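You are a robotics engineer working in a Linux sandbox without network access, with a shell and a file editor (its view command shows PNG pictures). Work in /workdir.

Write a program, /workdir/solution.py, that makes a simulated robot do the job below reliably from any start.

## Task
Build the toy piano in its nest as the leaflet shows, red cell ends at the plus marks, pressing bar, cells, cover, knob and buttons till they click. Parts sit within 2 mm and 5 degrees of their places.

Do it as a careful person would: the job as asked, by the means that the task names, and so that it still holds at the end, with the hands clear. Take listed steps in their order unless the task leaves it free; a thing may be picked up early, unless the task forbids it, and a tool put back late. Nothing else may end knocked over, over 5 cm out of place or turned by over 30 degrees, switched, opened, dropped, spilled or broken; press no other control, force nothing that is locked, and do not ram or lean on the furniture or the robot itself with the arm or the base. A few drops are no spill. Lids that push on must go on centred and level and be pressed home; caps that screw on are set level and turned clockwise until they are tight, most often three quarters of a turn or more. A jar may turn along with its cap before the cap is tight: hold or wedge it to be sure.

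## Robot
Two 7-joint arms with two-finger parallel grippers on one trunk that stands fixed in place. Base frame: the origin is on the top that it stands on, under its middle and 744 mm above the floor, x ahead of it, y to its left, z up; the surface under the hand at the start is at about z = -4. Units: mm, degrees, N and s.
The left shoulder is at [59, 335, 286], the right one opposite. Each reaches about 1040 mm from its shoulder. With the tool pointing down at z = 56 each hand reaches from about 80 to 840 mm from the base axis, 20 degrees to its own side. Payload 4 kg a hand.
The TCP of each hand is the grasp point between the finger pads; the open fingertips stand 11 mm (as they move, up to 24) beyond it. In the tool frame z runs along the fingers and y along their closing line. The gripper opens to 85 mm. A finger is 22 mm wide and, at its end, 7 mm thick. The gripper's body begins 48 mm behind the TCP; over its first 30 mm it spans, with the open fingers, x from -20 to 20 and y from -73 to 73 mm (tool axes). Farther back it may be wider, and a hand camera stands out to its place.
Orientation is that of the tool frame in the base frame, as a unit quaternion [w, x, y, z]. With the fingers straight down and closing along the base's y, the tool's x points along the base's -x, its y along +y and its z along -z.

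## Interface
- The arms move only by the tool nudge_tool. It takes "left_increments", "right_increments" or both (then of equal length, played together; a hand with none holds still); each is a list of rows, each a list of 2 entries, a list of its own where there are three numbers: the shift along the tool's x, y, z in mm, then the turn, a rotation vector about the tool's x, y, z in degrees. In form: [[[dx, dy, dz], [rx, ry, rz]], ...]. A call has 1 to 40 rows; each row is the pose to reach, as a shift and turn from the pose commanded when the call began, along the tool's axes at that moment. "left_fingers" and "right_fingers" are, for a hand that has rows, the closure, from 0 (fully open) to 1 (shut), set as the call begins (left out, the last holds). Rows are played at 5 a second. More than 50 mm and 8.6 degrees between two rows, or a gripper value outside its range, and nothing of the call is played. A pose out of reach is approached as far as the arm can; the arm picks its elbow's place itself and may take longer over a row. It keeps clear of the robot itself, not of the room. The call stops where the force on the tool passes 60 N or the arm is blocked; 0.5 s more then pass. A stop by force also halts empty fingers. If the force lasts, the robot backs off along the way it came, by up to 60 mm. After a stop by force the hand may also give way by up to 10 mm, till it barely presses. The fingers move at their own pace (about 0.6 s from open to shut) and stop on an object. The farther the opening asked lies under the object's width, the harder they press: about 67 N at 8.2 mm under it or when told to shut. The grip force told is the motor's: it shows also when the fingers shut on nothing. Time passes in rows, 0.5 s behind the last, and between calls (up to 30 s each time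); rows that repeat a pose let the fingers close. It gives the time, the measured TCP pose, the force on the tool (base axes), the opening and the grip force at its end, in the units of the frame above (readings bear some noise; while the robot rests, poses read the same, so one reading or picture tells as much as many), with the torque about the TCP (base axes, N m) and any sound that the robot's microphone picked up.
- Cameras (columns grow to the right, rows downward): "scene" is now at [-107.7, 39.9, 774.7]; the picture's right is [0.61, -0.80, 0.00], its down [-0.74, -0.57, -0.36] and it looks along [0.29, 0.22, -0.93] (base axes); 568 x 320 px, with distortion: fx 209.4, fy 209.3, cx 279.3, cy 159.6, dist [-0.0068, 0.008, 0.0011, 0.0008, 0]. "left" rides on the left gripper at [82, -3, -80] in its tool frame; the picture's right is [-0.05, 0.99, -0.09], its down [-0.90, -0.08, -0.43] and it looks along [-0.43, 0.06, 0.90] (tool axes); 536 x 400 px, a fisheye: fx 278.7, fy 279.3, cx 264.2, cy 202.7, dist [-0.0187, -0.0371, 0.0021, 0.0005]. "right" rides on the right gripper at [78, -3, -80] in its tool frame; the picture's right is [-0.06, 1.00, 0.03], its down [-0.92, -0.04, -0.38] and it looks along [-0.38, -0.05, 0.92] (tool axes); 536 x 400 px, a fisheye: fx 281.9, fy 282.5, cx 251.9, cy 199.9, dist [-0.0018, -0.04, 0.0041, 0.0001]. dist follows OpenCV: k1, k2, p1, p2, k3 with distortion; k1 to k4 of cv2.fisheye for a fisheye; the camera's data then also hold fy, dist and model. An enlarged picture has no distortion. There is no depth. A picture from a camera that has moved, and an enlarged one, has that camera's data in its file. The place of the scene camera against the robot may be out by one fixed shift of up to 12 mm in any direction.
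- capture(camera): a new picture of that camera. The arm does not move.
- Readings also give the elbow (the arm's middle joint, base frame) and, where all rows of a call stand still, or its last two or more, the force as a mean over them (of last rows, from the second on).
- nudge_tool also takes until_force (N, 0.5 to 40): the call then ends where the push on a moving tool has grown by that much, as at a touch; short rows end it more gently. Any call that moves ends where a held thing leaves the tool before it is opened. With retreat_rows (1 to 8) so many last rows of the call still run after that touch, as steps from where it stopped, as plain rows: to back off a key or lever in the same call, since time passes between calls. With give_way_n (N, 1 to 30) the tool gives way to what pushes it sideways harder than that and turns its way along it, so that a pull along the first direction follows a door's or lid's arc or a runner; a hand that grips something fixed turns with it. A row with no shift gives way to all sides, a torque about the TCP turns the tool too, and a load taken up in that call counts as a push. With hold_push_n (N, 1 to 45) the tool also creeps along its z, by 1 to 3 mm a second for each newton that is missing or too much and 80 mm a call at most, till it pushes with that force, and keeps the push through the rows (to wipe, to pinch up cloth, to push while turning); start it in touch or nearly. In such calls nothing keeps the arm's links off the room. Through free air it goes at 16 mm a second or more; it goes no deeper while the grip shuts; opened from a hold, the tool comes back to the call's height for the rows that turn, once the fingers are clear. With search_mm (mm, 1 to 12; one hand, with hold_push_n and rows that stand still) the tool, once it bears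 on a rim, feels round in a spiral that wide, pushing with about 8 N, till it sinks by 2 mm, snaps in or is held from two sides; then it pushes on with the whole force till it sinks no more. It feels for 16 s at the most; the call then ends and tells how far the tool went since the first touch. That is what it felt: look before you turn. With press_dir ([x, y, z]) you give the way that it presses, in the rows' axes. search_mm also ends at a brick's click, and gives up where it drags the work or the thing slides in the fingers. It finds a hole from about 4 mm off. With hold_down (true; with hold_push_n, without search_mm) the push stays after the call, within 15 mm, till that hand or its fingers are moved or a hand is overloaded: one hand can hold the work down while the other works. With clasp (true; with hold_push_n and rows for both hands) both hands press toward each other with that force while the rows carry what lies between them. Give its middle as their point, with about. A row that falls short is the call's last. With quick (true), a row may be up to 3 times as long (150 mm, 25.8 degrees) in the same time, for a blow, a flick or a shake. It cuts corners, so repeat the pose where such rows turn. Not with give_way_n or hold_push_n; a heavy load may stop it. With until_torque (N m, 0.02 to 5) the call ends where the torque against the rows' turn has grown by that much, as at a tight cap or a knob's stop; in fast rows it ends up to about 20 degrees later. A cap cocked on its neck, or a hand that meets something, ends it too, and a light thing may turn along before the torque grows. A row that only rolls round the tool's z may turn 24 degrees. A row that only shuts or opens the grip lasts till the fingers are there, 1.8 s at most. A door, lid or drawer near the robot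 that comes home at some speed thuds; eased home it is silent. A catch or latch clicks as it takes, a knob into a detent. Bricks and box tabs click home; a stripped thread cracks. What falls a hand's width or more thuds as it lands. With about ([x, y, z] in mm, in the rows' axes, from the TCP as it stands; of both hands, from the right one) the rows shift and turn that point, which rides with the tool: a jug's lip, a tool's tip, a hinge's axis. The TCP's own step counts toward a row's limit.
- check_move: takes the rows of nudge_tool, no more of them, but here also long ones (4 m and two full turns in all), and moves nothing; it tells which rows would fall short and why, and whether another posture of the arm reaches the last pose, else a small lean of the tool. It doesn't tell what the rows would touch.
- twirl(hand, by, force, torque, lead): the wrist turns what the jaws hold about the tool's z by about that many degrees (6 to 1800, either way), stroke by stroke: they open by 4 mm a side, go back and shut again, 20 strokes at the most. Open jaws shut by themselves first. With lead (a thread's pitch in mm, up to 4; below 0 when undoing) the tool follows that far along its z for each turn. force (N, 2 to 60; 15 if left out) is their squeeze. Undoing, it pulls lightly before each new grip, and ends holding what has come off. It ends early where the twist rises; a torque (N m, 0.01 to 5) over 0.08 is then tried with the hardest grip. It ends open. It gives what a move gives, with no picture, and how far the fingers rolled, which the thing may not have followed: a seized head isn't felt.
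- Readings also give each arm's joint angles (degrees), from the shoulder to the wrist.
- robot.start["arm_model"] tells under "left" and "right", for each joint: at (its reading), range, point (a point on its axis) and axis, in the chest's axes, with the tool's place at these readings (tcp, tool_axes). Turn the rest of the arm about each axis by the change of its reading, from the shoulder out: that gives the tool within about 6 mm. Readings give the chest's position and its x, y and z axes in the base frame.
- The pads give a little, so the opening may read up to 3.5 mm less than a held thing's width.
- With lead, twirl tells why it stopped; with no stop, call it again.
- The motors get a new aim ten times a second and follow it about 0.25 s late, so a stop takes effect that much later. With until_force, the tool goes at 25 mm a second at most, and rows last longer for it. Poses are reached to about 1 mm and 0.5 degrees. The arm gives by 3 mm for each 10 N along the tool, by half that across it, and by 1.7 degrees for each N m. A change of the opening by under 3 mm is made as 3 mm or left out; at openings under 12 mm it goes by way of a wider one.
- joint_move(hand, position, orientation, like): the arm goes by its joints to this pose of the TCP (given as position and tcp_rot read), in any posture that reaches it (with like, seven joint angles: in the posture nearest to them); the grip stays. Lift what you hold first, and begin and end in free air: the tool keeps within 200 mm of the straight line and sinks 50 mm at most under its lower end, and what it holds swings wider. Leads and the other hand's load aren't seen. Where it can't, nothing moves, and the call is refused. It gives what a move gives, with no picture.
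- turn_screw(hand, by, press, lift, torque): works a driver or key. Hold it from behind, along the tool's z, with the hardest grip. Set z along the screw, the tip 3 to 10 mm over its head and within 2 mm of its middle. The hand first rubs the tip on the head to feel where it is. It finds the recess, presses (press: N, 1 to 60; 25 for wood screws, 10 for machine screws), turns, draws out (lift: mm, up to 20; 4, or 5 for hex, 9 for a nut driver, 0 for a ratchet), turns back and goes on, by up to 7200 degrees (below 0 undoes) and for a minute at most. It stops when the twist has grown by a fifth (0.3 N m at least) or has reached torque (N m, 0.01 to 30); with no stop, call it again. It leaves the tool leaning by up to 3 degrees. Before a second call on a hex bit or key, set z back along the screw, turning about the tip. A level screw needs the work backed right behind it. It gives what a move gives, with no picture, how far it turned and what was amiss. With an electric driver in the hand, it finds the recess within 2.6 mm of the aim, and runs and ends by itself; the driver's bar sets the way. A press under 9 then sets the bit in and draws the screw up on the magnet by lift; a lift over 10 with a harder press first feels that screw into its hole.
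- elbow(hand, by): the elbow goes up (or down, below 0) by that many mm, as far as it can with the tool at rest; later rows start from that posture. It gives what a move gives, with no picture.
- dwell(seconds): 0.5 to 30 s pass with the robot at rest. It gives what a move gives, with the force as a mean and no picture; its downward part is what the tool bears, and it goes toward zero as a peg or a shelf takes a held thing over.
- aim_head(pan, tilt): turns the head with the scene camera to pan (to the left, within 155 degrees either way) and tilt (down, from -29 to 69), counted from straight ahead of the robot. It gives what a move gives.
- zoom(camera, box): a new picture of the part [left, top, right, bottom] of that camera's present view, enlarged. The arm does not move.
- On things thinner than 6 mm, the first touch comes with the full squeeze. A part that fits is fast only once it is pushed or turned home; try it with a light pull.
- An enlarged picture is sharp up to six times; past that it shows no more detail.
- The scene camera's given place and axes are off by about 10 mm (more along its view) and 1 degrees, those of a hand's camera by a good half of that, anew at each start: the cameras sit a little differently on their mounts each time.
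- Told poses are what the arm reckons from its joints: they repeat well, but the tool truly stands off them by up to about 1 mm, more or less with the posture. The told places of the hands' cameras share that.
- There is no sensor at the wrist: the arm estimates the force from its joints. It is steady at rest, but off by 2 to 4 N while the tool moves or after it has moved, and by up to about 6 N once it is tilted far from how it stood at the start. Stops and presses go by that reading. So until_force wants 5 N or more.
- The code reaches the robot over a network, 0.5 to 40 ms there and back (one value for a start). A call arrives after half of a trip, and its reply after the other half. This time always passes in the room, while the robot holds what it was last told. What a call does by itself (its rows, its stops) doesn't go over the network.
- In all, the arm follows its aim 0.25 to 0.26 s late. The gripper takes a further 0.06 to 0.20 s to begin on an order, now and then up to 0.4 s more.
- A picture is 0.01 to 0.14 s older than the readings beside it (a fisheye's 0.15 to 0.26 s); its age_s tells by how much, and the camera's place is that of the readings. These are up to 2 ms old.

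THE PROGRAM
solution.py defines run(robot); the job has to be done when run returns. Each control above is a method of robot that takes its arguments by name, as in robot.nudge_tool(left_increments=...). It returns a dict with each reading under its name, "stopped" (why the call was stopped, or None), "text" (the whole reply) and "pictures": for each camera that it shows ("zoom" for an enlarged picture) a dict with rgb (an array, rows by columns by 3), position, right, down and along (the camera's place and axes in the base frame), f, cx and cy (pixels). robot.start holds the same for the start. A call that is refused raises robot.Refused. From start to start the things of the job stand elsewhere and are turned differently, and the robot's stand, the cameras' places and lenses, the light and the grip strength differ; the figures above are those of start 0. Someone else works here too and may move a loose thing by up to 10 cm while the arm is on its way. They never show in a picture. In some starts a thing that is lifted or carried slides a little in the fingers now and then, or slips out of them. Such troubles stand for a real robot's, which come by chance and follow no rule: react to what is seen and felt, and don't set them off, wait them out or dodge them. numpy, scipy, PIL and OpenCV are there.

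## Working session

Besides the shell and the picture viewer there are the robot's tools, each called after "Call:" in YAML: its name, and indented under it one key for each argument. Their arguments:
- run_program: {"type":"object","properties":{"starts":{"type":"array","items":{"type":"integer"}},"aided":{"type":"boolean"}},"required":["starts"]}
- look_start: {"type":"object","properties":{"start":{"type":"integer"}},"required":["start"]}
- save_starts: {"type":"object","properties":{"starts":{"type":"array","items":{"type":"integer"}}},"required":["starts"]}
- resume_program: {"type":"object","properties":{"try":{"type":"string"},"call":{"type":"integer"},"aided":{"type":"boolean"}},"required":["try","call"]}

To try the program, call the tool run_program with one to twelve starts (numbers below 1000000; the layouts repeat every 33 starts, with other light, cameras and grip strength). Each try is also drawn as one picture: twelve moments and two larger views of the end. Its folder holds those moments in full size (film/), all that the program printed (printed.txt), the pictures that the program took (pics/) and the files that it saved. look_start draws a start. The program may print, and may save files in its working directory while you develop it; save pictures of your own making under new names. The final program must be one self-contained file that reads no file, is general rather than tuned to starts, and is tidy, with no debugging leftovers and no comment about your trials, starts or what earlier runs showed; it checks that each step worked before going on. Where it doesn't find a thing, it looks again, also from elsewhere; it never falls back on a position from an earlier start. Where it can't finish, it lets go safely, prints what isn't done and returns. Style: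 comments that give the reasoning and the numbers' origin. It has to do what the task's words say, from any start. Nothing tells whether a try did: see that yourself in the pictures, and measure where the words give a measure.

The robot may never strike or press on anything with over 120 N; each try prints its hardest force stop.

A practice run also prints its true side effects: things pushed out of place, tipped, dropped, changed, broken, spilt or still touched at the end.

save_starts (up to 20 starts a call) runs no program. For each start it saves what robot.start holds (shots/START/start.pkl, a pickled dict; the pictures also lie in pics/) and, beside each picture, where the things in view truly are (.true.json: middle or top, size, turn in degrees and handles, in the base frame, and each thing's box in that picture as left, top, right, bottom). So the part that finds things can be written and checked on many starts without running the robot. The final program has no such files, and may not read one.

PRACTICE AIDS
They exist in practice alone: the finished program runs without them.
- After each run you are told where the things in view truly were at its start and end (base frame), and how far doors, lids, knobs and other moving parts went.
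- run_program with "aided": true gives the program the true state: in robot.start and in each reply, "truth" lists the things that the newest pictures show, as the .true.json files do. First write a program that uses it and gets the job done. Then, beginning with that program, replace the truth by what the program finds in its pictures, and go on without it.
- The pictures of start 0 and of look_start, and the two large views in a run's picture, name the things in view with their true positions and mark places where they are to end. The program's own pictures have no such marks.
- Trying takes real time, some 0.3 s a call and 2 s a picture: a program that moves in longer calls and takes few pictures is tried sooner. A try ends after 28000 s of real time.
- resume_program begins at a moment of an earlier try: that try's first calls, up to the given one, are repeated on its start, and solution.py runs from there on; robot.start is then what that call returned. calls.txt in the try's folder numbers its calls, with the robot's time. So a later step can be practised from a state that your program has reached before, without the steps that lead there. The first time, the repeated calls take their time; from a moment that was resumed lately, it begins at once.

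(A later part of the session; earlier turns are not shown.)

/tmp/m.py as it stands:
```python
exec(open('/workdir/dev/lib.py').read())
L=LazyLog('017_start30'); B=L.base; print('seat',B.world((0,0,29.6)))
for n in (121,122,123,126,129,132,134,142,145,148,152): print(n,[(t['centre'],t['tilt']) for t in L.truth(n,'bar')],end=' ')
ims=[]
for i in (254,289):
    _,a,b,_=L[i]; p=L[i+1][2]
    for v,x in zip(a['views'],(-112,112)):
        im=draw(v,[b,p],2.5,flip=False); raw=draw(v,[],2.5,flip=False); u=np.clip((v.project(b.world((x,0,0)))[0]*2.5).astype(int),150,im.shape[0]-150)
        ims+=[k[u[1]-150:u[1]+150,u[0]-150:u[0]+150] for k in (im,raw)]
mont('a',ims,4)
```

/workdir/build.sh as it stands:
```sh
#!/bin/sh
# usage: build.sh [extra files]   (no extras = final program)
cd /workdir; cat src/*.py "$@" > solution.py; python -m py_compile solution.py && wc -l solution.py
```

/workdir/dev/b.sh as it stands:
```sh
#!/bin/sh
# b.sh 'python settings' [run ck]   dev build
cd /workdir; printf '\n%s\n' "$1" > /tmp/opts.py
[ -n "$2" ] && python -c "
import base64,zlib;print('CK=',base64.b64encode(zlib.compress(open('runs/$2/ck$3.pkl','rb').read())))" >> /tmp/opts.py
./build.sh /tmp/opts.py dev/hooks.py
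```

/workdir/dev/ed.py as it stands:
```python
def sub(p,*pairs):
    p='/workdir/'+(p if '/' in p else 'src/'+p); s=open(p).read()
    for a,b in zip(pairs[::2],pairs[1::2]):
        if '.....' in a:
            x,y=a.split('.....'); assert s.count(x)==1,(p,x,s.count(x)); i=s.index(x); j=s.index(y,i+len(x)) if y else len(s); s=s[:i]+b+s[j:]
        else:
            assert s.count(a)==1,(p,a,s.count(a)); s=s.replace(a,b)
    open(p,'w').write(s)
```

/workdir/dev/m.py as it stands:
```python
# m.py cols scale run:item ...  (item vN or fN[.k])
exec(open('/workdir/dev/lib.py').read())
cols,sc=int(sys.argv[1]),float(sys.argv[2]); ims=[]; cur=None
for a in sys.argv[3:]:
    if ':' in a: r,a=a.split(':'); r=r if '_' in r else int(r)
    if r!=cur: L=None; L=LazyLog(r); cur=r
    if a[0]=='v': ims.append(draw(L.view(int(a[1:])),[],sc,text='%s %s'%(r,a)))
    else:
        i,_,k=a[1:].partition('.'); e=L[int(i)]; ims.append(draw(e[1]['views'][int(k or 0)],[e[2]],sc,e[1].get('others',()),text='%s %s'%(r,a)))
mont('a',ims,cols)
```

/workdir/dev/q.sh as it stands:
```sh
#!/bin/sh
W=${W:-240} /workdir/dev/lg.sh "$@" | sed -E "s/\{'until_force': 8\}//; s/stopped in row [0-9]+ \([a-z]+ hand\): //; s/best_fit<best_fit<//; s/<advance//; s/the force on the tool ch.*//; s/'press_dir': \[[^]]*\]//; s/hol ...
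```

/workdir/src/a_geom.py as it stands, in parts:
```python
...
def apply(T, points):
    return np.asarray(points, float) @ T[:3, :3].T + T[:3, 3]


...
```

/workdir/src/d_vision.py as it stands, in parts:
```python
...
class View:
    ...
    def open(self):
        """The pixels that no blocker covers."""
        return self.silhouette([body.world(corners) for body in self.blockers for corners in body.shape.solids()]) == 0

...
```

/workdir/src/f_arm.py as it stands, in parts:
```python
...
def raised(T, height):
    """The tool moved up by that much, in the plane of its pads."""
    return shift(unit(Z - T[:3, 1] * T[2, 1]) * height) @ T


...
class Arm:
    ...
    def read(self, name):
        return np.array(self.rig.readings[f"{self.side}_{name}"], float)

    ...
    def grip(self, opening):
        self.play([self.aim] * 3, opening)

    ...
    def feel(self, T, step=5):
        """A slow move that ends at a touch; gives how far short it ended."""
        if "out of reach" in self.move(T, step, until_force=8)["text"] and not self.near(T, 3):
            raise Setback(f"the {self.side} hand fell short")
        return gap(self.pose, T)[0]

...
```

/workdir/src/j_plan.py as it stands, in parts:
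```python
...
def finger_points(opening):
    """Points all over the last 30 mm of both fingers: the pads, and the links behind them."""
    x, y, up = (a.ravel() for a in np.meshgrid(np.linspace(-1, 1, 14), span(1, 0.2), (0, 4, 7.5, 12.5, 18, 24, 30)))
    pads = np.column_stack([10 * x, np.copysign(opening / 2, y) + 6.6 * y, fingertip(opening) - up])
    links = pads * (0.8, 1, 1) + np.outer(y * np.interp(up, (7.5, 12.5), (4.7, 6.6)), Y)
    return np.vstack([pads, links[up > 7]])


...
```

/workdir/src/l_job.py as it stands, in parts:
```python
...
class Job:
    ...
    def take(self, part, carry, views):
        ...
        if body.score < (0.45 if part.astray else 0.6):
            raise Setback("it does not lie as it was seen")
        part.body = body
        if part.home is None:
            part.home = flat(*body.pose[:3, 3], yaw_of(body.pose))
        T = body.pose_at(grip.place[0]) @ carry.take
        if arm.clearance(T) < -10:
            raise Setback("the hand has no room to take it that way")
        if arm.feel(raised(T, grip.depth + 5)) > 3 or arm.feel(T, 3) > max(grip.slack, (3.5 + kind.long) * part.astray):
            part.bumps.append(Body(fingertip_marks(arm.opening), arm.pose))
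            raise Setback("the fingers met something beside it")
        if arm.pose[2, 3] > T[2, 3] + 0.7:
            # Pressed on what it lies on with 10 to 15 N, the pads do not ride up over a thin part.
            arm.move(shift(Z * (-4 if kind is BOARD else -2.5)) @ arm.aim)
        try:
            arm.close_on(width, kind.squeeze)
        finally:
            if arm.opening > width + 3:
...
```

Call:
run_program:
  starts: [241,242,243,244,246,247,248,249,250,251,252]
  aided: true

```text
start 241: the program ran to its end; ended at 1103 s after 638 calls; force stops 0; side effects: none; picture: runs/047_start241/film.png
truly, at the start (base frame, mm): contact board middle [467.0, 197.0, 7.0], turned 84.0 degrees; dome strip middle [520.0, 191.0, 8.0], turned -98.0 degrees; red piano key middle [347.0, 537.0, 3.0], turned -89.0 degrees; orange piano key middle [516.0, 440.0, 3.0], turned 66.0 degrees; yellow piano key middle [351.0, 613.0, 3.0], turned -124.0 degrees; green piano key middle [533.0, 599.0, 3.0], turned -129.0 degrees; teal piano key middle [656.0, 457.0, -1.0], turned -4.0 degrees; blue piano key middle [156.0, 379.0, -1.0], turned 17.0 degrees; purple piano key middle [658.0, 678.0, -1.0], turned 80.0 degrees; pink piano key middle [248.0, 622.0, -1.0], turned -15.0 degrees; large speaker middle [497.0, -200.0, -1.0], turned -128.0 degrees; key bar middle [557.0, 197.0, 10.0], turned 85.0 degrees; dry cell middle [392.0, 29.0, -1.0], turned -94.0 degrees; dry cell middle [383.0, -66.0, 5.0], turned -24.0 degrees; dry cell middle [395.0, -251.0, 5.0], turned -139.0 degrees; piano cover middle [199.0, -72.0, 15.0], turned -123.0 degrees
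truly, at the end (base frame, mm): contact board middle [283.0, 223.0, 6.0], turned 82.0 degrees; dome strip middle [283.0, 223.0, 11.0], turned -98.0 degrees; red piano key middle [322.0, 312.0, 22.0], turned -97.0 degrees; orange piano key middle [318.0, 285.0, 22.0], turned -98.0 degrees; yellow piano key middle [314.0, 259.0, 22.0], turned -97.0 degrees; green piano key middle [311.0, 233.0, 22.0], turned -97.0 degrees; teal piano key middle [308.0, 207.0, 22.0], turned -97.0 degrees; blue piano key middle [304.0, 180.0, 22.0], turned -98.0 degrees; purple piano key middle [301.0, 154.0, 22.0], turned -98.0 degrees; pink piano key middle [297.0, 128.0, 22.0], turned -98.0 degrees; large speaker middle [399.0, 299.0, 9.0], turned 89.0 degrees; key bar middle [351.0, 214.0, 31.0], turned -98.0 degrees; dry cell middle [380.0, 142.0, 14.0], turned -97.0 degrees; dry cell middle [387.0, 192.0, 13.0], turned -97.0 degrees; piano cover middle [370.0, 212.0, 40.0], turned -97.0 degrees; volume knob middle [366.0, 123.0, 46.0], turned 22.0 degrees
yellow button: it does not lie as it was seen
green button: it is not where it was thought to be
The piano is built.

start 242: the program ran to its end; ended at 1740 s after 892 calls; force stops 0; side effects: none; picture: runs/047_start242/film.png
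truly, at the start (base frame, mm): contact board middle [427.0, 327.0, 10.0], turned 92.0 degrees; dome strip middle [476.0, 325.0, 11.0], turned -87.0 degrees; red piano key middle [364.0, 689.0, 6.0], turned -80.0 degrees; orange piano key middle [414.0, 534.0, 6.0], turned 81.0 degrees; yellow piano key middle [279.0, 577.0, 6.0], turned 137.0 degrees; green piano key middle [259.0, 820.0, 2.0], turned 95.0 degrees; teal piano key middle [356.0, 747.0, 6.0], turned 82.0 degrees; blue piano key middle [233.0, 714.0, 6.0], turned 122.0 degrees; purple piano key middle [536.0, 591.0, 2.0], turned -81.0 degrees; pink piano key middle [73.0, 616.0, 2.0], turned 61.0 degrees; large speaker middle [591.0, -39.0, 1.0], turned -100.0 degrees; key bar middle [511.0, 322.0, 13.0], turned -83.0 degrees; dry cell middle [357.0, 101.0, 5.0], turned 115.0 degrees; dry cell middle [378.0, 15.0, 11.0], turned -101.0 degrees; dry cell middle [408.0, -137.0, 6.0], turned 94.0 degrees; piano cover middle [157.0, -12.0, 18.0], turned -85.0 degrees
truly, at the end (base frame, mm): contact board middle [235.0, 311.0, 8.0], turned 93.0 degrees; dome strip middle [234.0, 312.0, 14.0], turned -87.0 degrees; red piano key middle [257.0, 409.0, 25.0], turned -87.0 degrees; orange piano key middle [258.0, 382.0, 25.0], turned -87.0 degrees; yellow piano key middle [260.0, 354.0, 25.0], turned -87.0 degrees; green piano key middle [261.0, 327.0, 25.0], turned -87.0 degrees; teal piano key middle [263.0, 300.0, 25.0], turned -87.0 degrees; blue piano key middle [264.0, 272.0, 25.0], turned -86.0 degrees; purple piano key middle [266.0, 245.0, 25.0], turned -87.0 degrees; pink piano key middle [268.0, 217.0, 25.0], turned -87.0 degrees; large speaker middle [338.0, 412.0, 12.0], turned 81.0 degrees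; key bar middle [305.0, 316.0, 35.0], turned 93.0 degrees; dry cell middle [346.0, 301.0, 17.0], turned -87.0 degrees; dry cell middle [343.0, 353.0, 16.0], turned -87.0 degrees; dry cell middle [349.0, 248.0, 16.0], turned -87.0 degrees; piano cover middle [325.0, 317.0, 43.0], turned -87.0 degrees
red key: it does not lie as it was seen
red key: it is not where it was thought to be
yellow key: it slipped out of the fingers
key bar: it slipped out of the fingers
speaker: it slipped out of the fingers
yellow button: it slipped out of the fingers
yellow button: it is not where it was thought to be
The piano is built.

start 243: the program ran to its end; ended at 1511 s after 809 calls; force stops 0; side effects: none; picture: runs/047_start243/film.png
truly, at the start (base frame, mm): contact board middle [360.0, 306.0, 6.0], turned -76.0 degrees; dome strip middle [415.0, 312.0, 8.0], turned -85.0 degrees; red piano key middle [296.0, 616.0, 2.0], turned 104.0 degrees; orange piano key middle [179.0, 689.0, 2.0], turned 92.0 degrees; yellow piano key middle [314.0, 512.0, 2.0], turned -97.0 degrees; green piano key middle [310.0, 684.0, 2.0], turned -73.0 degrees; teal piano key middle [189.0, 577.0, 2.0], turned 159.0 degrees; blue piano key middle [484.0, 626.0, -1.0], turned -66.0 degrees; purple piano key middle [192.0, 488.0, 2.0], turned -111.0 degrees; pink piano key middle [39.0, 497.0, -1.0], turned -27.0 degrees; large speaker middle [500.0, -142.0, 2.0], turned -107.0 degrees; key bar middle [447.0, 313.0, 9.0], turned 94.0 degrees; dry cell middle [372.0, 128.0, -1.0], turned 6.0 degrees; dry cell middle [383.0, 9.0, 5.0], turned 3.0 degrees; dry cell middle [388.0, -140.0, 5.0], turned -82.0 degrees; piano cover middle [149.0, -63.0, 15.0], turned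 82.0 degrees
truly, at the end (base frame, mm): contact board middle [174.0, 291.0, 5.0], turned -85.0 degrees; dome strip middle [174.0, 291.0, 11.0], turned -85.0 degrees; red piano key middle [193.0, 390.0, 22.0], turned -85.0 degrees; orange piano key middle [196.0, 362.0, 22.0], turned -85.0 degrees; yellow piano key middle [198.0, 335.0, 22.0], turned -85.0 degrees; green piano key middle [200.0, 308.0, 22.0], turned -85.0 degrees; teal piano key middle [203.0, 280.0, 22.0], turned -85.0 degrees; blue piano key middle [205.0, 253.0, 22.0], turned -86.0 degrees; purple piano key middle [208.0, 225.0, 22.0], turned -85.0 degrees; pink piano key middle [210.0, 198.0, 22.0], turned -85.0 degrees; large speaker middle [275.0, 395.0, 9.0], turned -149.0 degrees; key bar middle [245.0, 297.0, 32.0], turned 95.0 degrees; dry cell middle [287.0, 283.0, 14.0], turned -85.0 degrees; dry cell middle [282.0, 336.0, 14.0], turned -85.0 degrees; dry cell middle [291.0, 230.0, 13.0], turned -85.0 degrees; piano cover middle [264.0, 299.0, 41.0], turned -85.0 degrees
pink key: it is not where it was thought to be
green button: it is not where it was thought to be
The piano is built.

start 244: the program ran to its end; ended at 1301 s after 739 calls; force stops 0; side effects: none; picture: runs/047_start244/film.png
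truly, at the start (base frame, mm): contact board middle [456.0, 446.0, 13.0], turned -91.0 degrees; dome strip middle [511.0, 440.0, 14.0], turned -98.0 degrees; red piano key middle [354.0, 868.0, 9.0], turned -107.0 degrees; orange piano key middle [634.0, 708.0, 5.0], turned 11.0 degrees; yellow piano key middle [507.0, 812.0, 9.0], turned 26.0 degrees; green piano key middle [362.0, 689.0, 9.0], turned 56.0 degrees; teal piano key middle [176.0, 702.0, 5.0], turned 141.0 degrees; blue piano key middle [320.0, 799.0, 9.0], turned -94.0 degrees; purple piano key middle [484.0, 952.0, 5.0], turned 110.0 degrees; pink piano key middle [473.0, 665.0, 9.0], turned -88.0 degrees; large speaker middle [472.0, 168.0, 11.0], turned 32.0 degrees; key bar middle [544.0, 439.0, 16.0], turned 80.0 degrees; dry cell middle [392.0, 174.0, 11.0], turned -38.0 degrees; dry cell middle [369.0, 140.0, 15.0], turned -106.0 degrees; dry cell middle [371.0, 20.0, 11.0], turned -14.0 degrees; piano cover middle [84.0, 164.0, 21.0], turned -163.0 degrees
truly, at the end (base frame, mm): contact board middle [273.0, 473.0, 12.0], turned 82.0 degrees; dome strip middle [273.0, 472.0, 17.0], turned 82.0 degrees; red piano key middle [313.0, 563.0, 28.0], turned -98.0 degrees; orange piano key middle [309.0, 536.0, 28.0], turned -98.0 degrees; yellow piano key middle [305.0, 510.0, 28.0], turned -98.0 degrees; green piano key middle [302.0, 483.0, 28.0], turned -98.0 degrees; teal piano key middle [298.0, 455.0, 28.0], turned -98.0 degrees; blue piano key middle [294.0, 429.0, 28.0], turned -98.0 degrees; purple piano key middle [290.0, 402.0, 28.0], turned -98.0 degrees; pink piano key middle [287.0, 375.0, 28.0], turned -98.0 degrees; large speaker middle [392.0, 550.0, 15.0], turned 38.0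 degrees; key bar middle [342.0, 463.0, 38.0], turned -98.0 degrees; dry cell middle [386.0, 492.0, 20.0], turned -98.0 degrees; dry cell middle [379.0, 440.0, 20.0], turned -98.0 degrees; dry cell middle [372.0, 389.0, 20.0], turned -98.0 degrees; piano cover middle [361.0, 461.0, 47.0], turned -98.0 degrees
cell 1: it slipped out of the fingers
cell 1: it is not where it was thought to be
green button: it slipped out of the fingers
The piano is built.

start 246: the program ran to its end; ended at 1069 s after 634 calls; force stops 0; side effects: none; picture: runs/047_start246/film.png
truly, at the start (base frame, mm): contact board middle [474.0, 182.0, 11.0], turned 82.0 degrees; dome strip middle [525.0, 175.0, 12.0], turned -98.0 degrees; red piano key middle [195.0, 359.0, 3.0], turned -161.0 degrees; orange piano key middle [393.0, 614.0, 7.0], turned -98.0 degrees; yellow piano key middle [357.0, 547.0, 7.0], turned -97.0 degrees; green piano key middle [479.0, 403.0, 7.0], turned 50.0 degrees; teal piano key middle [491.0, 557.0, 7.0], turned -131.0 degrees; blue piano key middle [447.0, 502.0, 7.0], turned 93.0 degrees; purple piano key middle [416.0, 736.0, 3.0], turned 98.0 degrees; pink piano key middle [247.0, 733.0, 3.0], turned 110.0 degrees; large speaker middle [499.0, -348.0, 3.0], turned 139.0 degrees; key bar middle [583.0, 159.0, 14.0], turned 78.0 degrees; dry cell middle [469.0, -2.0, 10.0], turned -130.0 degrees; dry cell middle [408.0, -136.0, 10.0], turned -117.0 degrees; dry cell middle [354.0, -245.0, 9.0], turned -110.0 degrees; piano cover middle [197.0, -79.0, 20.0], turned -96.0 degrees
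truly, at the end (base frame, mm): contact board middle [283.0, 208.0, 10.0], turned 82.0 degrees; dome strip middle [283.0, 208.0, 17.0], turned -98.0 degrees; red piano key middle [325.0, 304.0, 28.0], turned -98.0 degrees; orange piano key middle [321.0, 276.0, 28.0], turned -98.0 degrees; yellow piano key middle [317.0, 247.0, 28.0], turned -97.0 degrees; green piano key middle [314.0, 218.0, 28.0], turned -98.0 degrees; teal piano key middle [310.0, 190.0, 28.0], turned -98.0 degrees; blue piano key middle [306.0, 161.0, 28.0], turned -98.0 degrees; purple piano key middle [302.0, 132.0, 28.0], turned -97.0 degrees; pink piano key middle [298.0, 104.0, 28.0], turned -97.0 degrees; large speaker middle [410.0, 291.0, 14.0], turned 174.0 degrees; key bar middle [357.0, 198.0, 38.0], turned 82.0 degrees; dry cell middle [388.0, 119.0, 19.0], turned -98.0 degrees; dry cell middle [404.0, 229.0, 19.0], turned -98.0 degrees; dry cell middle [396.0, 174.0, 19.0], turned -97.0 degrees; piano cover middle [377.0, 195.0, 47.0], turned -98.0 degrees
The piano is built.

start 247: the program ran to its end; ended at 1522 s after 794 calls; force stops 0; side effects: none; picture: runs/047_start247/film.png
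truly, at the start (base frame, mm): contact board middle [336.0, 426.0, 9.0], turned -85.0 degrees; dome strip middle [381.0, 431.0, 10.0], turned -79.0 degrees; red piano key middle [124.0, 644.0, 5.0], turned -62.0 degrees; orange piano key middle [191.0, 797.0, 5.0], turned 56.0 degrees; yellow piano key middle [427.0, 805.0, 1.0], turned 6.0 degrees; green piano key middle [237.0, 715.0, 5.0], turned 122.0 degrees; teal piano key middle [55.0, 808.0, 5.0], turned -89.0 degrees; blue piano key middle [175.0, 905.0, 5.0], turned -55.0 degrees; purple piano key middle [115.0, 693.0, 5.0], turned -71.0 degrees; pink piano key middle [66.0, 733.0, 5.0], turned 119.0 degrees; large speaker middle [445.0, 10.0, 5.0], turned 54.0 degrees; key bar middle [426.0, 440.0, 12.0], turned -79.0 degrees; dry cell middle [252.0, 228.0, 2.0], turned 82.0 degrees; dry cell middle [274.0, 110.0, 2.0], turned -73.0 degrees; dry cell middle [395.0, 48.0, 11.0], turned -73.0 degrees; piano cover middle [139.0, 81.0, 17.0], turned -74.0 degrees
truly, at the end (base frame, mm): contact board middle [153.0, 383.0, 8.0], turned -77.0 degrees; dome strip middle [153.0, 383.0, 13.0], turned -77.0 degrees; red piano key middle [159.0, 480.0, 24.0], turned -77.0 degrees; orange piano key middle [165.0, 454.0, 24.0], turned -78.0 degrees; yellow piano key middle [170.0, 427.0, 24.0], turned -77.0 degrees; green piano key middle [176.0, 401.0, 24.0], turned -77.0 degrees; teal piano key middle [182.0, 376.0, 24.0], turned -77.0 degrees; blue piano key middle [188.0, 350.0, 24.0], turned -77.0 degrees; purple piano key middle [194.0, 324.0, 24.0], turned -77.0 degrees; pink piano key middle [200.0, 298.0, 24.0], turned -77.0 degrees; large speaker middle [236.0, 495.0, 11.0], turned -69.0 degrees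; key bar middle [220.0, 398.0, 34.0], turned 103.0 degrees; dry cell middle [262.0, 390.0, 16.0], turned -77.0 degrees; dry cell middle [273.0, 340.0, 16.0], turned -77.0 degrees; dry cell middle [251.0, 440.0, 16.0], turned -77.0 degrees; piano cover middle [239.0, 402.0, 42.0], turned -77.0 degrees
The piano is built.

start 248: the program ran to its end; ended at 1380 s after 761 calls; force stops 0; side effects: none; picture: runs/047_start248/film.png
truly, at the start (base frame, mm): contact board middle [436.0, -183.0, 9.0], turned 96.0 degrees; dome strip middle [488.0, -171.0, 10.0], turned -80.0 degrees; red piano key middle [380.0, 160.0, 5.0], turned -84.0 degrees; orange piano key middle [216.0, 179.0, 5.0], turned 12.0 degrees; yellow piano key middle [559.0, 137.0, 1.0], turned -162.0 degrees; green piano key middle [421.0, 58.0, 5.0], turned -171.0 degrees; teal piano key middle [344.0, 237.0, 5.0], turned -77.0 degrees; blue piano key middle [294.0, 309.0, 1.0], turned 116.0 degrees; purple piano key middle [232.0, 18.0, 5.0], turned 99.0 degrees; pink piano key middle [238.0, 72.0, 5.0], turned 91.0 degrees; large speaker middle [685.0, -473.0, 1.0], turned -34.0 degrees; key bar middle [536.0, -172.0, 12.0], turned -89.0 degrees; dry cell middle [484.0, -350.0, 8.0], turned -100.0 degrees; dry cell middle [490.0, -470.0, 8.0], turned -92.0 degrees; dry cell middle [469.0, -542.0, 8.0], turned 98.0 degrees; piano cover middle [285.0, -498.0, 18.0], turned -80.0 degrees
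truly, at the end (base frame, mm): contact board middle [250.0, -193.0, 8.0], turned -80.0 degrees; dome strip middle [250.0, -193.0, 15.0], turned -81.0 degrees; red piano key middle [262.0, -89.0, 26.0], turned -81.0 degrees; orange piano key middle [266.0, -118.0, 26.0], turned -81.0 degrees; yellow piano key middle [271.0, -146.0, 26.0], turned -81.0 degrees; green piano key middle [276.0, -174.0, 26.0], turned -80.0 degrees; teal piano key middle [280.0, -202.0, 26.0], turned -80.0 degrees; blue piano key middle [285.0, -230.0, 26.0], turned -80.0 degrees; purple piano key middle [290.0, -259.0, 26.0], turned -81.0 degrees; pink piano key middle [294.0, -287.0, 26.0], turned -80.0 degrees; large speaker middle [345.0, -78.0, 12.0], turned 141.0 degrees; key bar middle [322.0, -181.0, 36.0], turned 99.0 degrees; dry cell middle [376.0, -246.0, 17.0], turned -80.0 degrees; dry cell middle [357.0, -137.0, 17.0], turned -81.0 degrees; dry cell middle [367.0, -192.0, 17.0], turned -80.0 degrees; piano cover middle [342.0, -177.0, 45.0], turned -81.0 degrees
dome strip: it slipped out of the fingers
cell 2: it slipped out of the fingers
The piano is built.

start 249: the program ran to its end; ended at 1853 s after 989 calls; force stops 0; side effects: none; picture: runs/047_start249/film.png
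truly, at the start (base frame, mm): contact board middle [502.0, 357.0, 9.0], turned 77.0 degrees; dome strip middle [551.0, 344.0, 10.0], turned -104.0 degrees; red piano key middle [742.0, 579.0, 2.0], turned 164.0 degrees; orange piano key middle [158.0, 423.0, 2.0], turned -43.0 degrees; yellow piano key middle [357.0, 692.0, 6.0], turned 168.0 degrees; green piano key middle [529.0, 586.0, 6.0], turned 90.0 degrees; teal piano key middle [510.0, 674.0, 6.0], turned -129.0 degrees; blue piano key middle [254.0, 705.0, 2.0], turned 144.0 degrees; purple piano key middle [544.0, 755.0, 6.0], turned 101.0 degrees; pink piano key middle [422.0, 776.0, 6.0], turned 102.0 degrees; large speaker middle [539.0, 83.0, 1.0], turned 57.0 degrees; key bar middle [592.0, 315.0, 12.0], turned 72.0 degrees; dry cell middle [360.0, 107.0, 11.0], turned 76.0 degrees; dry cell middle [372.0, 62.0, 8.0], turned -10.0 degrees; dry cell middle [321.0, -52.0, 11.0], turned 76.0 degrees; piano cover middle [187.0, 100.0, 17.0], turned 59.0 degrees
truly, at the end (base frame, mm): contact board middle [320.0, 402.0, 8.0], turned -104.0 degrees; dome strip middle [320.0, 402.0, 13.0], turned 76.0 degrees; red piano key middle [367.0, 484.0, 24.0], turned -104.0 degrees; orange piano key middle [361.0, 459.0, 24.0], turned -105.0 degrees; yellow piano key middle [354.0, 433.0, 24.0], turned -104.0 degrees; green piano key middle [348.0, 408.0, 24.0], turned -104.0 degrees; teal piano key middle [342.0, 383.0, 24.0], turned -104.0 degrees; blue piano key middle [335.0, 358.0, 24.0], turned -104.0 degrees; purple piano key middle [329.0, 332.0, 24.0], turned -104.0 degrees; pink piano key middle [323.0, 307.0, 24.0], turned -103.0 degrees; large speaker middle [442.0, 463.0, 12.0], turned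 -133.0 degrees; key bar middle [385.0, 386.0, 33.0], turned 76.0 degrees; dry cell middle [406.0, 312.0, 16.0], turned -104.0 degrees; dry cell middle [430.0, 409.0, 16.0], turned -104.0 degrees; dry cell middle [418.0, 360.0, 16.0], turned -104.0 degrees; piano cover middle [403.0, 381.0, 42.0], turned -104.0 degrees
red key: it does not lie as it was seen
red key: the fingers met something beside it
red key: the fingers met something beside it
red key: the fingers met something beside it
red key: the fingers met something beside it
red key: the fingers met something beside it
red key: the fingers met something beside it
red key: the fingers met something beside it
red key: the fingers met something beside it
speaker: it slipped out of the fingers
yellow button: it slipped out of the fingers
yellow button: it is not where it was thought to be
yellow button: it slipped out of the fingers
yellow button: it is not where it was thought to be
The piano is built.

start 250: the program ran to its end; ended at 1061 s after 638 calls; force stops 0; side effects: none; picture: runs/047_start250/film.png
truly, at the start (base frame, mm): contact board middle [461.0, 250.0, 12.0], turned 94.0 degrees; dome strip middle [508.0, 246.0, 13.0], turned -93.0 degrees; red piano key middle [334.0, 659.0, 8.0], turned -89.0 degrees; orange piano key middle [410.0, 741.0, 4.0], turned -114.0 degrees; yellow piano key middle [431.0, 528.0, 8.0], turned 29.0 degrees; green piano key middle [416.0, 446.0, 8.0], turned 75.0 degrees; teal piano key middle [636.0, 621.0, 4.0], turned -116.0 degrees; blue piano key middle [473.0, 616.0, 8.0], turned 22.0 degrees; purple piano key middle [331.0, 584.0, 8.0], turned -109.0 degrees; pink piano key middle [301.0, 520.0, 8.0], turned -112.0 degrees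; large speaker middle [413.0, -164.0, 10.0], turned -173.0 degrees; key bar middle [556.0, 254.0, 15.0], turned 85.0 degrees; dry cell middle [324.0, -38.0, 5.0], turned -126.0 degrees; dry cell middle [408.0, -54.0, 10.0], turned -169.0 degrees; dry cell middle [332.0, -208.0, 5.0], turned -40.0 degrees; piano cover middle [206.0, -19.0, 20.0], turned -81.0 degrees
truly, at the end (base frame, mm): contact board middle [280.0, 274.0, 11.0], turned 85.0 degrees; dome strip middle [280.0, 275.0, 16.0], turned -95.0 degrees; red piano key middle [314.0, 365.0, 27.0], turned -95.0 degrees; orange piano key middle [312.0, 338.0, 27.0], turned -95.0 degrees; yellow piano key middle [309.0, 312.0, 27.0], turned -95.0 degrees; green piano key middle [307.0, 286.0, 27.0], turned -95.0 degrees; teal piano key middle [305.0, 259.0, 27.0], turned -95.0 degrees; blue piano key middle [302.0, 232.0, 27.0], turned -95.0 degrees; purple piano key middle [300.0, 205.0, 27.0], turned -95.0 degrees; pink piano key middle [297.0, 179.0, 27.0], turned -96.0 degrees; key bar middle [348.0, 268.0, 37.0], turned -95.0 degrees; dry cell middle [390.0, 299.0, 19.0], turned -95.0 degrees; piano cover middle [367.0, 266.0, 45.0], turned -95.0 degrees; volume knob middle [366.0, 177.0, 52.0], turned -119.0 degrees; red tune button middle [339.0, 307.0, 52.0], turned 160.0 degrees; yellow tune button middle [335.0, 269.0, 52.0], turned -73.0 degrees
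The piano is built.

start 251: the program ran to its end; ended at 1004 s after 602 calls; force stops 0; side effects: none; picture: runs/047_start251/film.png
truly, at the start (base frame, mm): contact board middle [536.0, 343.0, 12.0], turned 74.0 degrees; dome strip middle [581.0, 335.0, 14.0], turned -103.0 degrees; red piano key middle [478.0, 746.0, 9.0], turned 18.0 degrees; orange piano key middle [606.0, 656.0, 9.0], turned -89.0 degrees; yellow piano key middle [541.0, 554.0, 9.0], turned 59.0 degrees; green piano key middle [413.0, 633.0, 9.0], turned 115.0 degrees; teal piano key middle [564.0, 826.0, 5.0], turned -103.0 degrees; blue piano key middle [267.0, 713.0, 5.0], turned 10.0 degrees; purple piano key middle [724.0, 592.0, 5.0], turned 85.0 degrees; pink piano key middle [421.0, 576.0, 9.0], turned 78.0 degrees; large speaker middle [605.0, 31.0, 5.0], turned 39.0 degrees; key bar middle [627.0, 333.0, 16.0], turned -102.0 degrees; dry cell middle [360.0, 126.0, 6.0], turned 79.0 degrees; dry cell middle [418.0, 44.0, 16.0], turned 77.0 degrees; dry cell middle [333.0, -116.0, 5.0], turned -39.0 degrees; piano cover middle [235.0, 75.0, 23.0], turned -92.0 degrees
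truly, at the end (base frame, mm): contact board middle [342.0, 391.0, 12.0], turned 76.0 degrees; dome strip middle [342.0, 391.0, 19.0], turned 76.0 degrees; red piano key middle [394.0, 484.0, 30.0], turned -103.0 degrees; orange piano key middle [387.0, 456.0, 30.0], turned -103.0 degrees; yellow piano key middle [380.0, 427.0, 30.0], turned -104.0 degrees; green piano key middle [374.0, 399.0, 30.0], turned -103.0 degrees; teal piano key middle [367.0, 370.0, 30.0], turned -104.0 degrees; blue piano key middle [361.0, 342.0, 30.0], turned -103.0 degrees; purple piano key middle [353.0, 314.0, 30.0], turned -103.0 degrees; pink piano key middle [347.0, 285.0, 30.0], turned -103.0 degrees; large speaker middle [478.0, 462.0, 16.0], turned -124.0 degrees; key bar middle [415.0, 374.0, 41.0], turned 77.0 degrees; dry cell middle [440.0, 291.0, 21.0], turned -103.0 degrees; dry cell middle [466.0, 401.0, 21.0], turned -103.0 degrees; piano cover middle [436.0, 369.0, 50.0], turned -103.0 degrees; volume knob middle [421.0, 271.0, 57.0], turned 143.0 degrees
The piano is built.

start 252: the program ran to its end; ended at 1334 s after 743 calls; force stops 0; side effects: none; picture: runs/047_start252/film.png
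truly, at the start (base frame, mm): contact board middle [461.0, 130.0, 7.0], turned 81.0 degrees; dome strip middle [512.0, 128.0, 8.0], turned -96.0 degrees; red piano key middle [644.0, 442.0, 0.0], turned -170.0 degrees; orange piano key middle [359.0, 474.0, 3.0], turned -5.0 degrees; yellow piano key middle [594.0, 638.0, 0.0], turned -56.0 degrees; green piano key middle [533.0, 516.0, 3.0], turned 59.0 degrees; teal piano key middle [359.0, 346.0, 3.0], turned -111.0 degrees; blue piano key middle [691.0, 349.0, 0.0], turned -105.0 degrees; purple piano key middle [482.0, 375.0, 3.0], turned 104.0 degrees; pink piano key middle [189.0, 438.0, 0.0], turned -34.0 degrees; large speaker middle [427.0, -249.0, 5.0], turned 4.0 degrees; key bar middle [563.0, 105.0, 10.0], turned 88.0 degrees; dry cell middle [334.0, -74.0, 0.0], turned -94.0 degrees; dry cell middle [381.0, -187.0, 10.0], turned -100.0 degrees; dry cell middle [337.0, -354.0, 0.0], turned 143.0 degrees; piano cover middle [162.0, -142.0, 17.0], turned -100.0 degrees
truly, at the end (base frame, mm): contact board middle [276.0, 146.0, 7.0], turned 83.0 degrees; dome strip middle [276.0, 146.0, 13.0], turned -97.0 degrees; red piano key middle [316.0, 242.0, 24.0], turned -97.0 degrees; orange piano key middle [313.0, 213.0, 24.0], turned -97.0 degrees; yellow piano key middle [309.0, 185.0, 24.0], turned -97.0 degrees; green piano key middle [306.0, 156.0, 24.0], turned -97.0 degrees; teal piano key middle [302.0, 128.0, 24.0], turned -97.0 degrees; blue piano key middle [299.0, 100.0, 24.0], turned -97.0 degrees; purple piano key middle [295.0, 71.0, 24.0], turned -97.0 degrees; pink piano key middle [292.0, 43.0, 24.0], turned -97.0 degrees; large speaker middle [400.0, 229.0, 10.0], turned 43.0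 degrees; key bar middle [349.0, 137.0, 34.0], turned -97.0 degrees; dry cell middle [388.0, 113.0, 16.0], turned -97.0 degrees; dry cell middle [395.0, 168.0, 15.0], turned -97.0 degrees; piano cover middle [369.0, 134.0, 43.0], turned -97.0 degrees; volume knob middle [366.0, 38.0, 51.0], turned -166.0 degrees
speaker: the fingers closed to 35.3 mm with 0 N on a part 40.7 mm wide
The piano is built.
```

```bash
cd /workdir && awk '/TRY.*red key/{p=1} /TRY.*orange key/{exit} p' runs/047_start249/dev.txt | grep -E "PLAN|SETBACK|FALLEN| view .*(take|inspect)" | sed -E 's/ +/ /g; s/the fingers met something beside it/bump/' | cut -c1-150; echo; awk '/TRY.*speaker/{p=1} /SETBACK/{if(p)exit} p' runs/047_start252/dev.txt | grep -v "fly<" | sed -E "s/ +/ /g; s/q \[[^]]*\]//; s/\{'until_force': 8\}//" | cut -c1-150
```

```text
 242.5 view 40 left look_from<inspect<advance
 242.5 PLAN red key [742.7 579.09 2.08] tilt 2 left Grip [ 0 -72] 25.8 270 13 91 
 251.2 view 41 left take<advance<install
 251.2 SETBACK red key: it does not lie as it was seen
 257.4 view 42 left look_from<inspect<advance
 257.4 PLAN red key [807.42 570.78 2.93] tilt 0 left Pinch [ 0 -55 7] 25.8 -90 20 141 
 264.1 view 43 left take<advance<install
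 267.9 SETBACK red key: bump
 274.1 view 44 left look_from<inspect<advance
 274.1 PLAN red key [807.79 570.66 2.4 ] tilt 1 left Pinch [ 0 -75 7] 25.8 -90 20 212 
 281.5 view 45 left take<advance<install
 285.2 SETBACK red key: bump
 291.6 view 46 left look_from<inspect<advance
 291.6 PLAN red key [807.55 570.94 2.06] tilt 1 left Pinch [ 0 -22 7] 8.1 -90 20 265 
 299.8 view 47 left take<advance<install
 303.5 SETBACK red key: bump
 310.2 view 48 left look_from<inspect<advance
 310.2 PLAN red key [807.53 570.9 2.12] tilt 1 left Pinch [ 0 -55 7] 25.8 -90 20 342 
 317.8 view 49 left take<advance<install
 321.6 SETBACK red key: bump
 333.4 FALLEN #195 red key [52, 51, 50] sc 0.93 n 1084 [807.67 570.72 1.92] up [ 0.01 -0.01 1. ] cpu 5 [([807.0, 570.0, 2.0], 0)]
 333.4 PLAN red key [807.67 570.72 1.92] tilt 1 left Pinch [ 0 -75 7] 25.8 -90 20 364 
 346.5 view 53 left take<advance<install
 350.1 SETBACK red key: bump
 361.9 FALLEN #211 red key [56, 55, 54] sc 0.93 n 1083 [807.58 570.86 2.06] up [ 0.01 -0.01 1. ] cpu 5 [([807.0, 570.0, 2.0], 0)]
 361.9 PLAN red key [807.58 570.86 2.06] tilt 1 left Pinch [ 0 -55 7] 25.8 -90 20 441 
 374.6 view 57 left take<advance<install
 378.3 SETBACK red key: bump
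 390.1 FALLEN #227 red key [60, 59, 58] sc 0.93 n 1083 [807.57 570.85 2.05] up [ 0.01 -0.01 1. ] cpu 5 [([807.0, 570.0, 2.0], 0)]
 390.1 PLAN red key [807.57 570.85 2.05] tilt 1 left Pinch [ 0 -22 7] 8.1 -90 20 458 
 403.6 view 61 left take<advance<install
 407.4 SETBACK red key: bump
 419.0 FALLEN #243 red key [64, 63, 62] sc 0.91 n 1083 [807.44 570.75 1.79] up [ 0.01 -0.01 1. ] cpu 5 [([807.0, 570.0, 2.0], 0)]
 419.0 PLAN red key [807.44 570.75 1.79] tilt 1 left Pinch [ 0 -75 7] 25.8 -90 20 481 
 432.0 view 65 left take<advance<install
 435.7 SETBACK red key: bump
 447.5 FALLEN #259 red key [68, 67, 66] sc 0.93 n 1084 [807.5 570.91 2.08] up [ 0.01 -0.01 1. ] cpu 5 [([807.0, 570.0, 2.0], 0)]
 447.5 PLAN red key [807.5 570.91 2.08] tilt 1 left Pinch [ 0 -55 7] 25.8 -90 20 521 
 461.0 view 69 left take<advance<install
 498.3 FALLEN #275 red key [72, 71, 70] sc 0.87 n 976 [260.98 25.36 1.91] up [-0. 0.01 1. ] cpu 5 [([260.0, 25.0, 2.0], 0)]
 498.3 PLAN red key [260.98 25.36 1.91] tilt 1 left Grip [ 0 -22] 8.1 90 0 72 
 519.9 view 73 left take<advance<install

 828.5 TRY ck448 speaker 
 833.2 view 134 left look_from<inspect<advance
 833.2 spot 134 speaker 0.96[ 426 -249] 0.98[ 426 -249]
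 833.2 spot 134 speaker 0.98[ 426 -249]
 833.2 fit#554 best_fit<best_fit<inspect [134] sc 0.97 n 160 d [ 0.33 -0.17 1.15] [-2.95 -2.55 0. ] s 1.028
 833.2 PLAN speaker [ 426.44 -248.49 2.11] tilt 4 left Grip [0 0] 39.6 0 0 3 
 839.6 c452 nudge l move<feel<take 7  p [427.0, -250.9, 46.4] F [-1.1, -0.7, -0.3] o 48.2 0.1  
 839.6 view 135 left take<advance<install
 839.6 fit#556 take<advance<install [134, 135] sc 0.87 n 359 d [ 0.23 -0.15 2.01] [-0. -0. -0.] s 1.028
 839.6 fit#557 best_fit<best_fit<take [134, 135] sc 0.91 n 359 d [ 0.1 -0.08 0.86] [-2.92 -0.54 0. ] s 1.028
 839.6 fit#558 take<advance<install [135] sc 0.95 n 200 d [ 0.03 -0.09 -0.03] [ 0.07 0.1 -0. ] s 1.028
 841.5 c454 nudge l move<feel<take 6  p [426.1, -248.3, 38.9] F [0.1, -2.0, -0.5] o 48.2 0.0  
 843.2 c455 nudge l move<feel<take 6  p [426.2, -248.6, 28.0] F [-1.3, 0.2, 0.4] o 48.2 0.0  
 844.7 c456 nudge l grip<close_on<take 3 p [426.2, -248.6, 28.0] F [-1.1, 0.1, 0.4] o 35.3 0.1  
```

```bash
cd /workdir && python3 dev/m.py 3 0.75 047_start249:v40 v42 v43 v69 047_start252:v134 f558; awk '($1>257 && $1<268) || ($1>455 && $1<470)' runs/047_start249/dev.txt | grep nudge | sed -E "s/ +/ /g; s/\{'until_force': 8\}//" | cut -c1-200; awk '$1>844 && $1<880' runs/047_start252/dev.txt | grep -E "take|PLAN" | sed -E "s/ +/ /g; s/q \[[^]]*\]//; s/\{'until_force': 8\}//" | cut -c1-150
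```

```text
 257.4 c125 nudge l fly<travel<look_from 14 p [670.0, 550.9, 126.9] F [0.0, 0.8, -1.3] o 85.2 0.1 q [-18, 45, 5, 75, -5, 45, 3] 
 261.6 c127 nudge l fly<travel<take 11 p [797.9, 586.9, 82.6] F [-3.1, 0.9, -1.3] o 31.6 0.0 q [-22, 61, 3, 53, -17, 43, -9] 
 264.1 c128 nudge l move<feel<take 10  p [801.4, 582.5, 47.6] F [-3.1, 2.6, 0.6] o 31.6 0.1 q [-21, 64, 2, 54, -17, 40, -9] 
 265.9 c130 nudge l move<feel<take 5  p [802.5, 579.7, 36.7] F [-1.5, 1.3, 0.4] o 31.6 0.0 q [-20, 64, 3, 54, -17, 38, -10] 
 267.9 c131 nudge l move<feel<take 7  p [805.3, 576.9, 26.1] F [-3.5, 1.4, 3.9] o 31.6 0.5 q [-20, 65, 3, 54, -17, 37, -10] 
 458.4 c219 nudge l fly<travel<take 14 p [798.2, 586.5, 82.5] F [-1.7, 1.2, -0.6] o 32.5 0.0 q [-17, 61, 14, 54, -30, 45, -4] 
 461.0 c220 nudge l move<feel<take 10  p [801.3, 582.3, 47.1] F [-2.5, 1.1, -0.6] o 32.5 0.0 q [-17, 64, 14, 53, -30, 42, -3] 
 462.7 c222 nudge l move<feel<take 5  p [803.1, 580.3, 36.5] F [-0.9, 1.9, -0.5] o 32.5 0.0 q [-17, 65, 14, 53, -30, 42, -3] 
 464.6 c223 nudge l move<feel<take 7  p [805.6, 577.8, 25.9] F [-4.4, 1.2, 4.5] o 32.5 0.8 q [-16, 66, 13, 54, -30, 40, -3] 
 465.7 c224 nudge l move<take<advance 3 p [805.7, 577.8, 25.9] F [-5.8, 0.6, 6.9] o 32.5 0.5 q [-16, 66, 13, 53, -30, 40, -3] 
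 467.2 c225 nudge l grip<close_on<take 3 p [805.8, 578.7, 25.9] F [-3.6, 1.7, 4.9] o 25.7 45.2 q [-16, 66, 13, 54, -30, 40, -3] 
 844.7 c456 nudge l grip<close_on<take 3 p [426.2, -248.6, 28.0] F [-1.1, 0.1, 0.4] o 35.3 0.1  
 869.0 PLAN speaker [ 403.87 -270.19 1.82] tilt 2 right Grip [0 0] 39.6 0 0 0 
 872.6 c467 nudge r fly<travel<take 8 p [403.6, -271.7, 69.6] F [0.7, 0.2, -0.8] o 48.2 0.1  
 874.6 c468 nudge r move<feel<take 7  p [403.4, -270.7, 46.4] F [0.2, 0.0, 0.7] o 48.2 0.1  
 874.6 view 137 right take<advance<install
 874.6 fit#562 take<advance<install [136, 137] sc 0.92 n 395 d [0.56 0.43 3.78] [-0. 0. 0.] s 1.028
 874.6 fit#563 best_fit<best_fit<take [136, 137] sc 0.93 n 396 d [-0.13 -0.13 -0.15] [-1.1 0.41 0. ] s 1.028
 874.6 fit#564 take<advance<install [137] sc 0.95 n 200 d [-0.05 -0.05 -0.07] [-0.06 0.03 0. ] s 1.028
 876.0 c470 nudge r move<feel<take 4  p [403.8, -269.7, 38.9] F [2.0, -0.8, 0.4] o 48.2 0.0  
 877.8 c471 nudge r move<feel<take 6  p [403.5, -269.6, 27.6] F [2.4, -0.1, -0.5] o 48.2 0.0  
 879.3 c472 nudge r grip<close_on<take 3 p [403.5, -269.6, 27.7] F [2.5, -0.1, 0.0] o 40.3 17.6  
```

View /workdir/v/a.png

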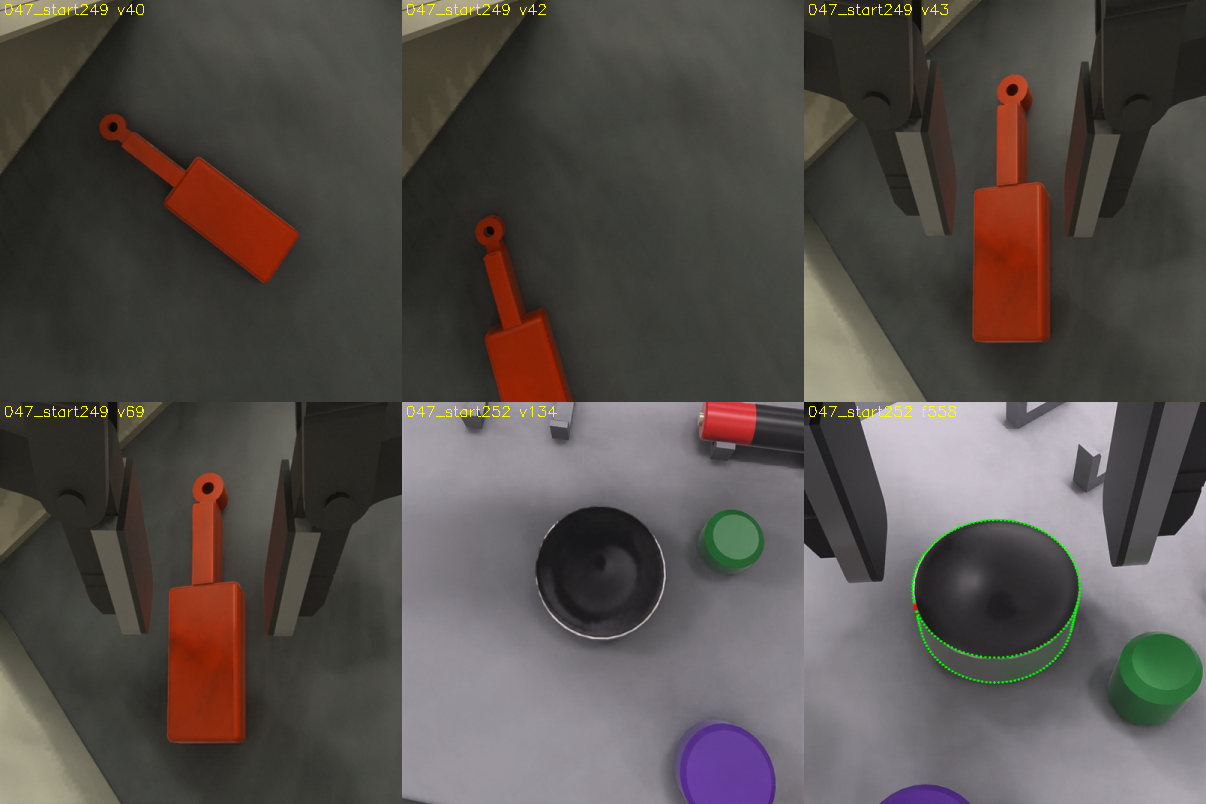

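```bash
cd /workdir && python3 - <<'EOF'
exec(open('/workdir/dev/ed.py').read())
sub('l_job.py',"""        if arm.feel(raised(T, grip.depth + 5)) > 3 or arm.feel(T, 3) > max(grip.slack, (3.5 + kind.long) * part.astray):
""","""        # The lower finger of a leaning hand meets the table early.
        sunk = self.room.table - apply(T, finger_points(arm.opening))[:, 2].min()
        slack = max(grip.slack, (3.5 + kind.long) * part.astray, sunk + 2)
        if arm.feel(raised(T, grip.depth + 5)) > 3 or arm.feel(T, 3) > slack:
""")
EOF
grep "TRY.*red key" runs/047_start249/dev.txt | head -3; dev/b.sh 'UPTO=3' 047_start249 124; for r in 243 247; do grep -E "TRY|ASIDE" runs/047_start$r/dev.txt | awk '{printf "%s %s%s; ", int($1), ($2=="TRY"?$4:"ASIDE"), ($2=="TRY"?$5:"")}'; echo; done
```

```text
 236.4 TRY ck114 red key 
 254.0 TRY ck124 red key 
 270.3 TRY ck133 red key 
2843 solution.py
181 contactboard; 231 domestrip; 274 redkey; 330 orangekey; 371 yellowkey; 374 ASIDE; 407 yellowkey; 455 greenkey; 475 ASIDE; 513 greenkey; 565 tealkey; 585 ASIDE; 629 tealkey; 683 bluekey; 707 ASIDE; 738 bluekey; 792 purplekey; 809 ASIDE; 841 purplekey; 860 ASIDE; 892 purplekey; 923 pinkkey; 941 pinkkey; 1029 keybar; 1093 speaker; 1147 cell1; 1195 cell2; 1230 cell3; 1235 ASIDE; 1268 cell3; 1307 cover; 1347 purpleknob; 1384 redbutton; 1419 yellowbutton; 1454 greenbutton; 1458 greenbutton; 
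170 contactboard; 211 domestrip; 261 redkey; 303 orangekey; 354 yellowkey; 407 greenkey; 446 tealkey; 451 ASIDE; 495 tealkey; 541 bluekey; 548 ASIDE; 590 bluekey; 637 purplekey; 666 ASIDE; 701 purplekey; 754 pinkkey; 776 ASIDE; 811 pinkkey; 864 keybar; 879 ASIDE; 922 keybar; 1010 speaker; 1072 cell1; 1084 ASIDE; 1114 cell1; 1150 cell2; 1189 cell3; 1307 cover; 1348 purpleknob; 1386 redbutton; 1423 yellowbutton; 1461 greenbutton; 
```

Call:
resume_program:
  try: "047_start249"
  call: 124
  aided: true

```text
start 249: the program ran to its end; ended at 346 s after 64 calls; force stops 0; side effects: none; picture: runs/048_start249/film.png
truly, at the start (base frame, mm): contact board middle [502.0, 357.0, 9.0], turned 77.0 degrees; dome strip middle [551.0, 344.0, 10.0], turned -104.0 degrees; red piano key middle [742.0, 579.0, 2.0], turned 164.0 degrees; orange piano key middle [158.0, 423.0, 2.0], turned -43.0 degrees; yellow piano key middle [357.0, 692.0, 6.0], turned 168.0 degrees; green piano key middle [529.0, 586.0, 6.0], turned 90.0 degrees; teal piano key middle [510.0, 674.0, 6.0], turned -129.0 degrees; blue piano key middle [254.0, 705.0, 2.0], turned 144.0 degrees; purple piano key middle [544.0, 755.0, 6.0], turned 101.0 degrees; pink piano key middle [422.0, 776.0, 6.0], turned 102.0 degrees; large speaker middle [539.0, 83.0, 1.0], turned 57.0 degrees; key bar middle [592.0, 315.0, 12.0], turned 72.0 degrees; dry cell middle [360.0, 107.0, 11.0], turned 76.0 degrees; dry cell middle [372.0, 62.0, 8.0], turned -10.0 degrees; dry cell middle [321.0, -52.0, 11.0], turned 76.0 degrees; piano cover middle [187.0, 100.0, 17.0], turned 59.0 degrees
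truly, at the end (base frame, mm): contact board middle [320.0, 403.0, 8.0], turned -104.0 degrees; dome strip middle [320.0, 402.0, 13.0], turned 76.0 degrees; red piano key middle [368.0, 484.0, 24.0], turned -104.0 degrees; orange piano key middle [158.0, 423.0, 2.0], turned -43.0 degrees; yellow piano key middle [357.0, 692.0, 6.0], turned 168.0 degrees; green piano key middle [529.0, 586.0, 6.0], turned 90.0 degrees; teal piano key middle [510.0, 674.0, 6.0], turned -129.0 degrees; blue piano key middle [254.0, 705.0, 2.0], turned 144.0 degrees; purple piano key middle [544.0, 755.0, 6.0], turned 101.0 degrees; pink piano key middle [422.0, 776.0, 6.0], turned 102.0 degrees; large speaker middle [539.0, 83.0, 1.0], turned 57.0 degrees; key bar middle [592.0, 315.0, 12.0], turned 72.0 degrees; dry cell middle [360.0, 107.0, 11.0], turned 76.0 degrees; dry cell middle [372.0, 62.0, 8.0], turned -10.0 degrees; dry cell middle [321.0, -52.0, 11.0], turned 76.0 degrees; piano cover middle [187.0, 100.0, 17.0], turned 59.0 degrees
All parts are fitted, but these do not look right: yellow key, green key, teal key, blue key, purple key, pink key, cover, purple knob, red button, yellow button, green button.
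```

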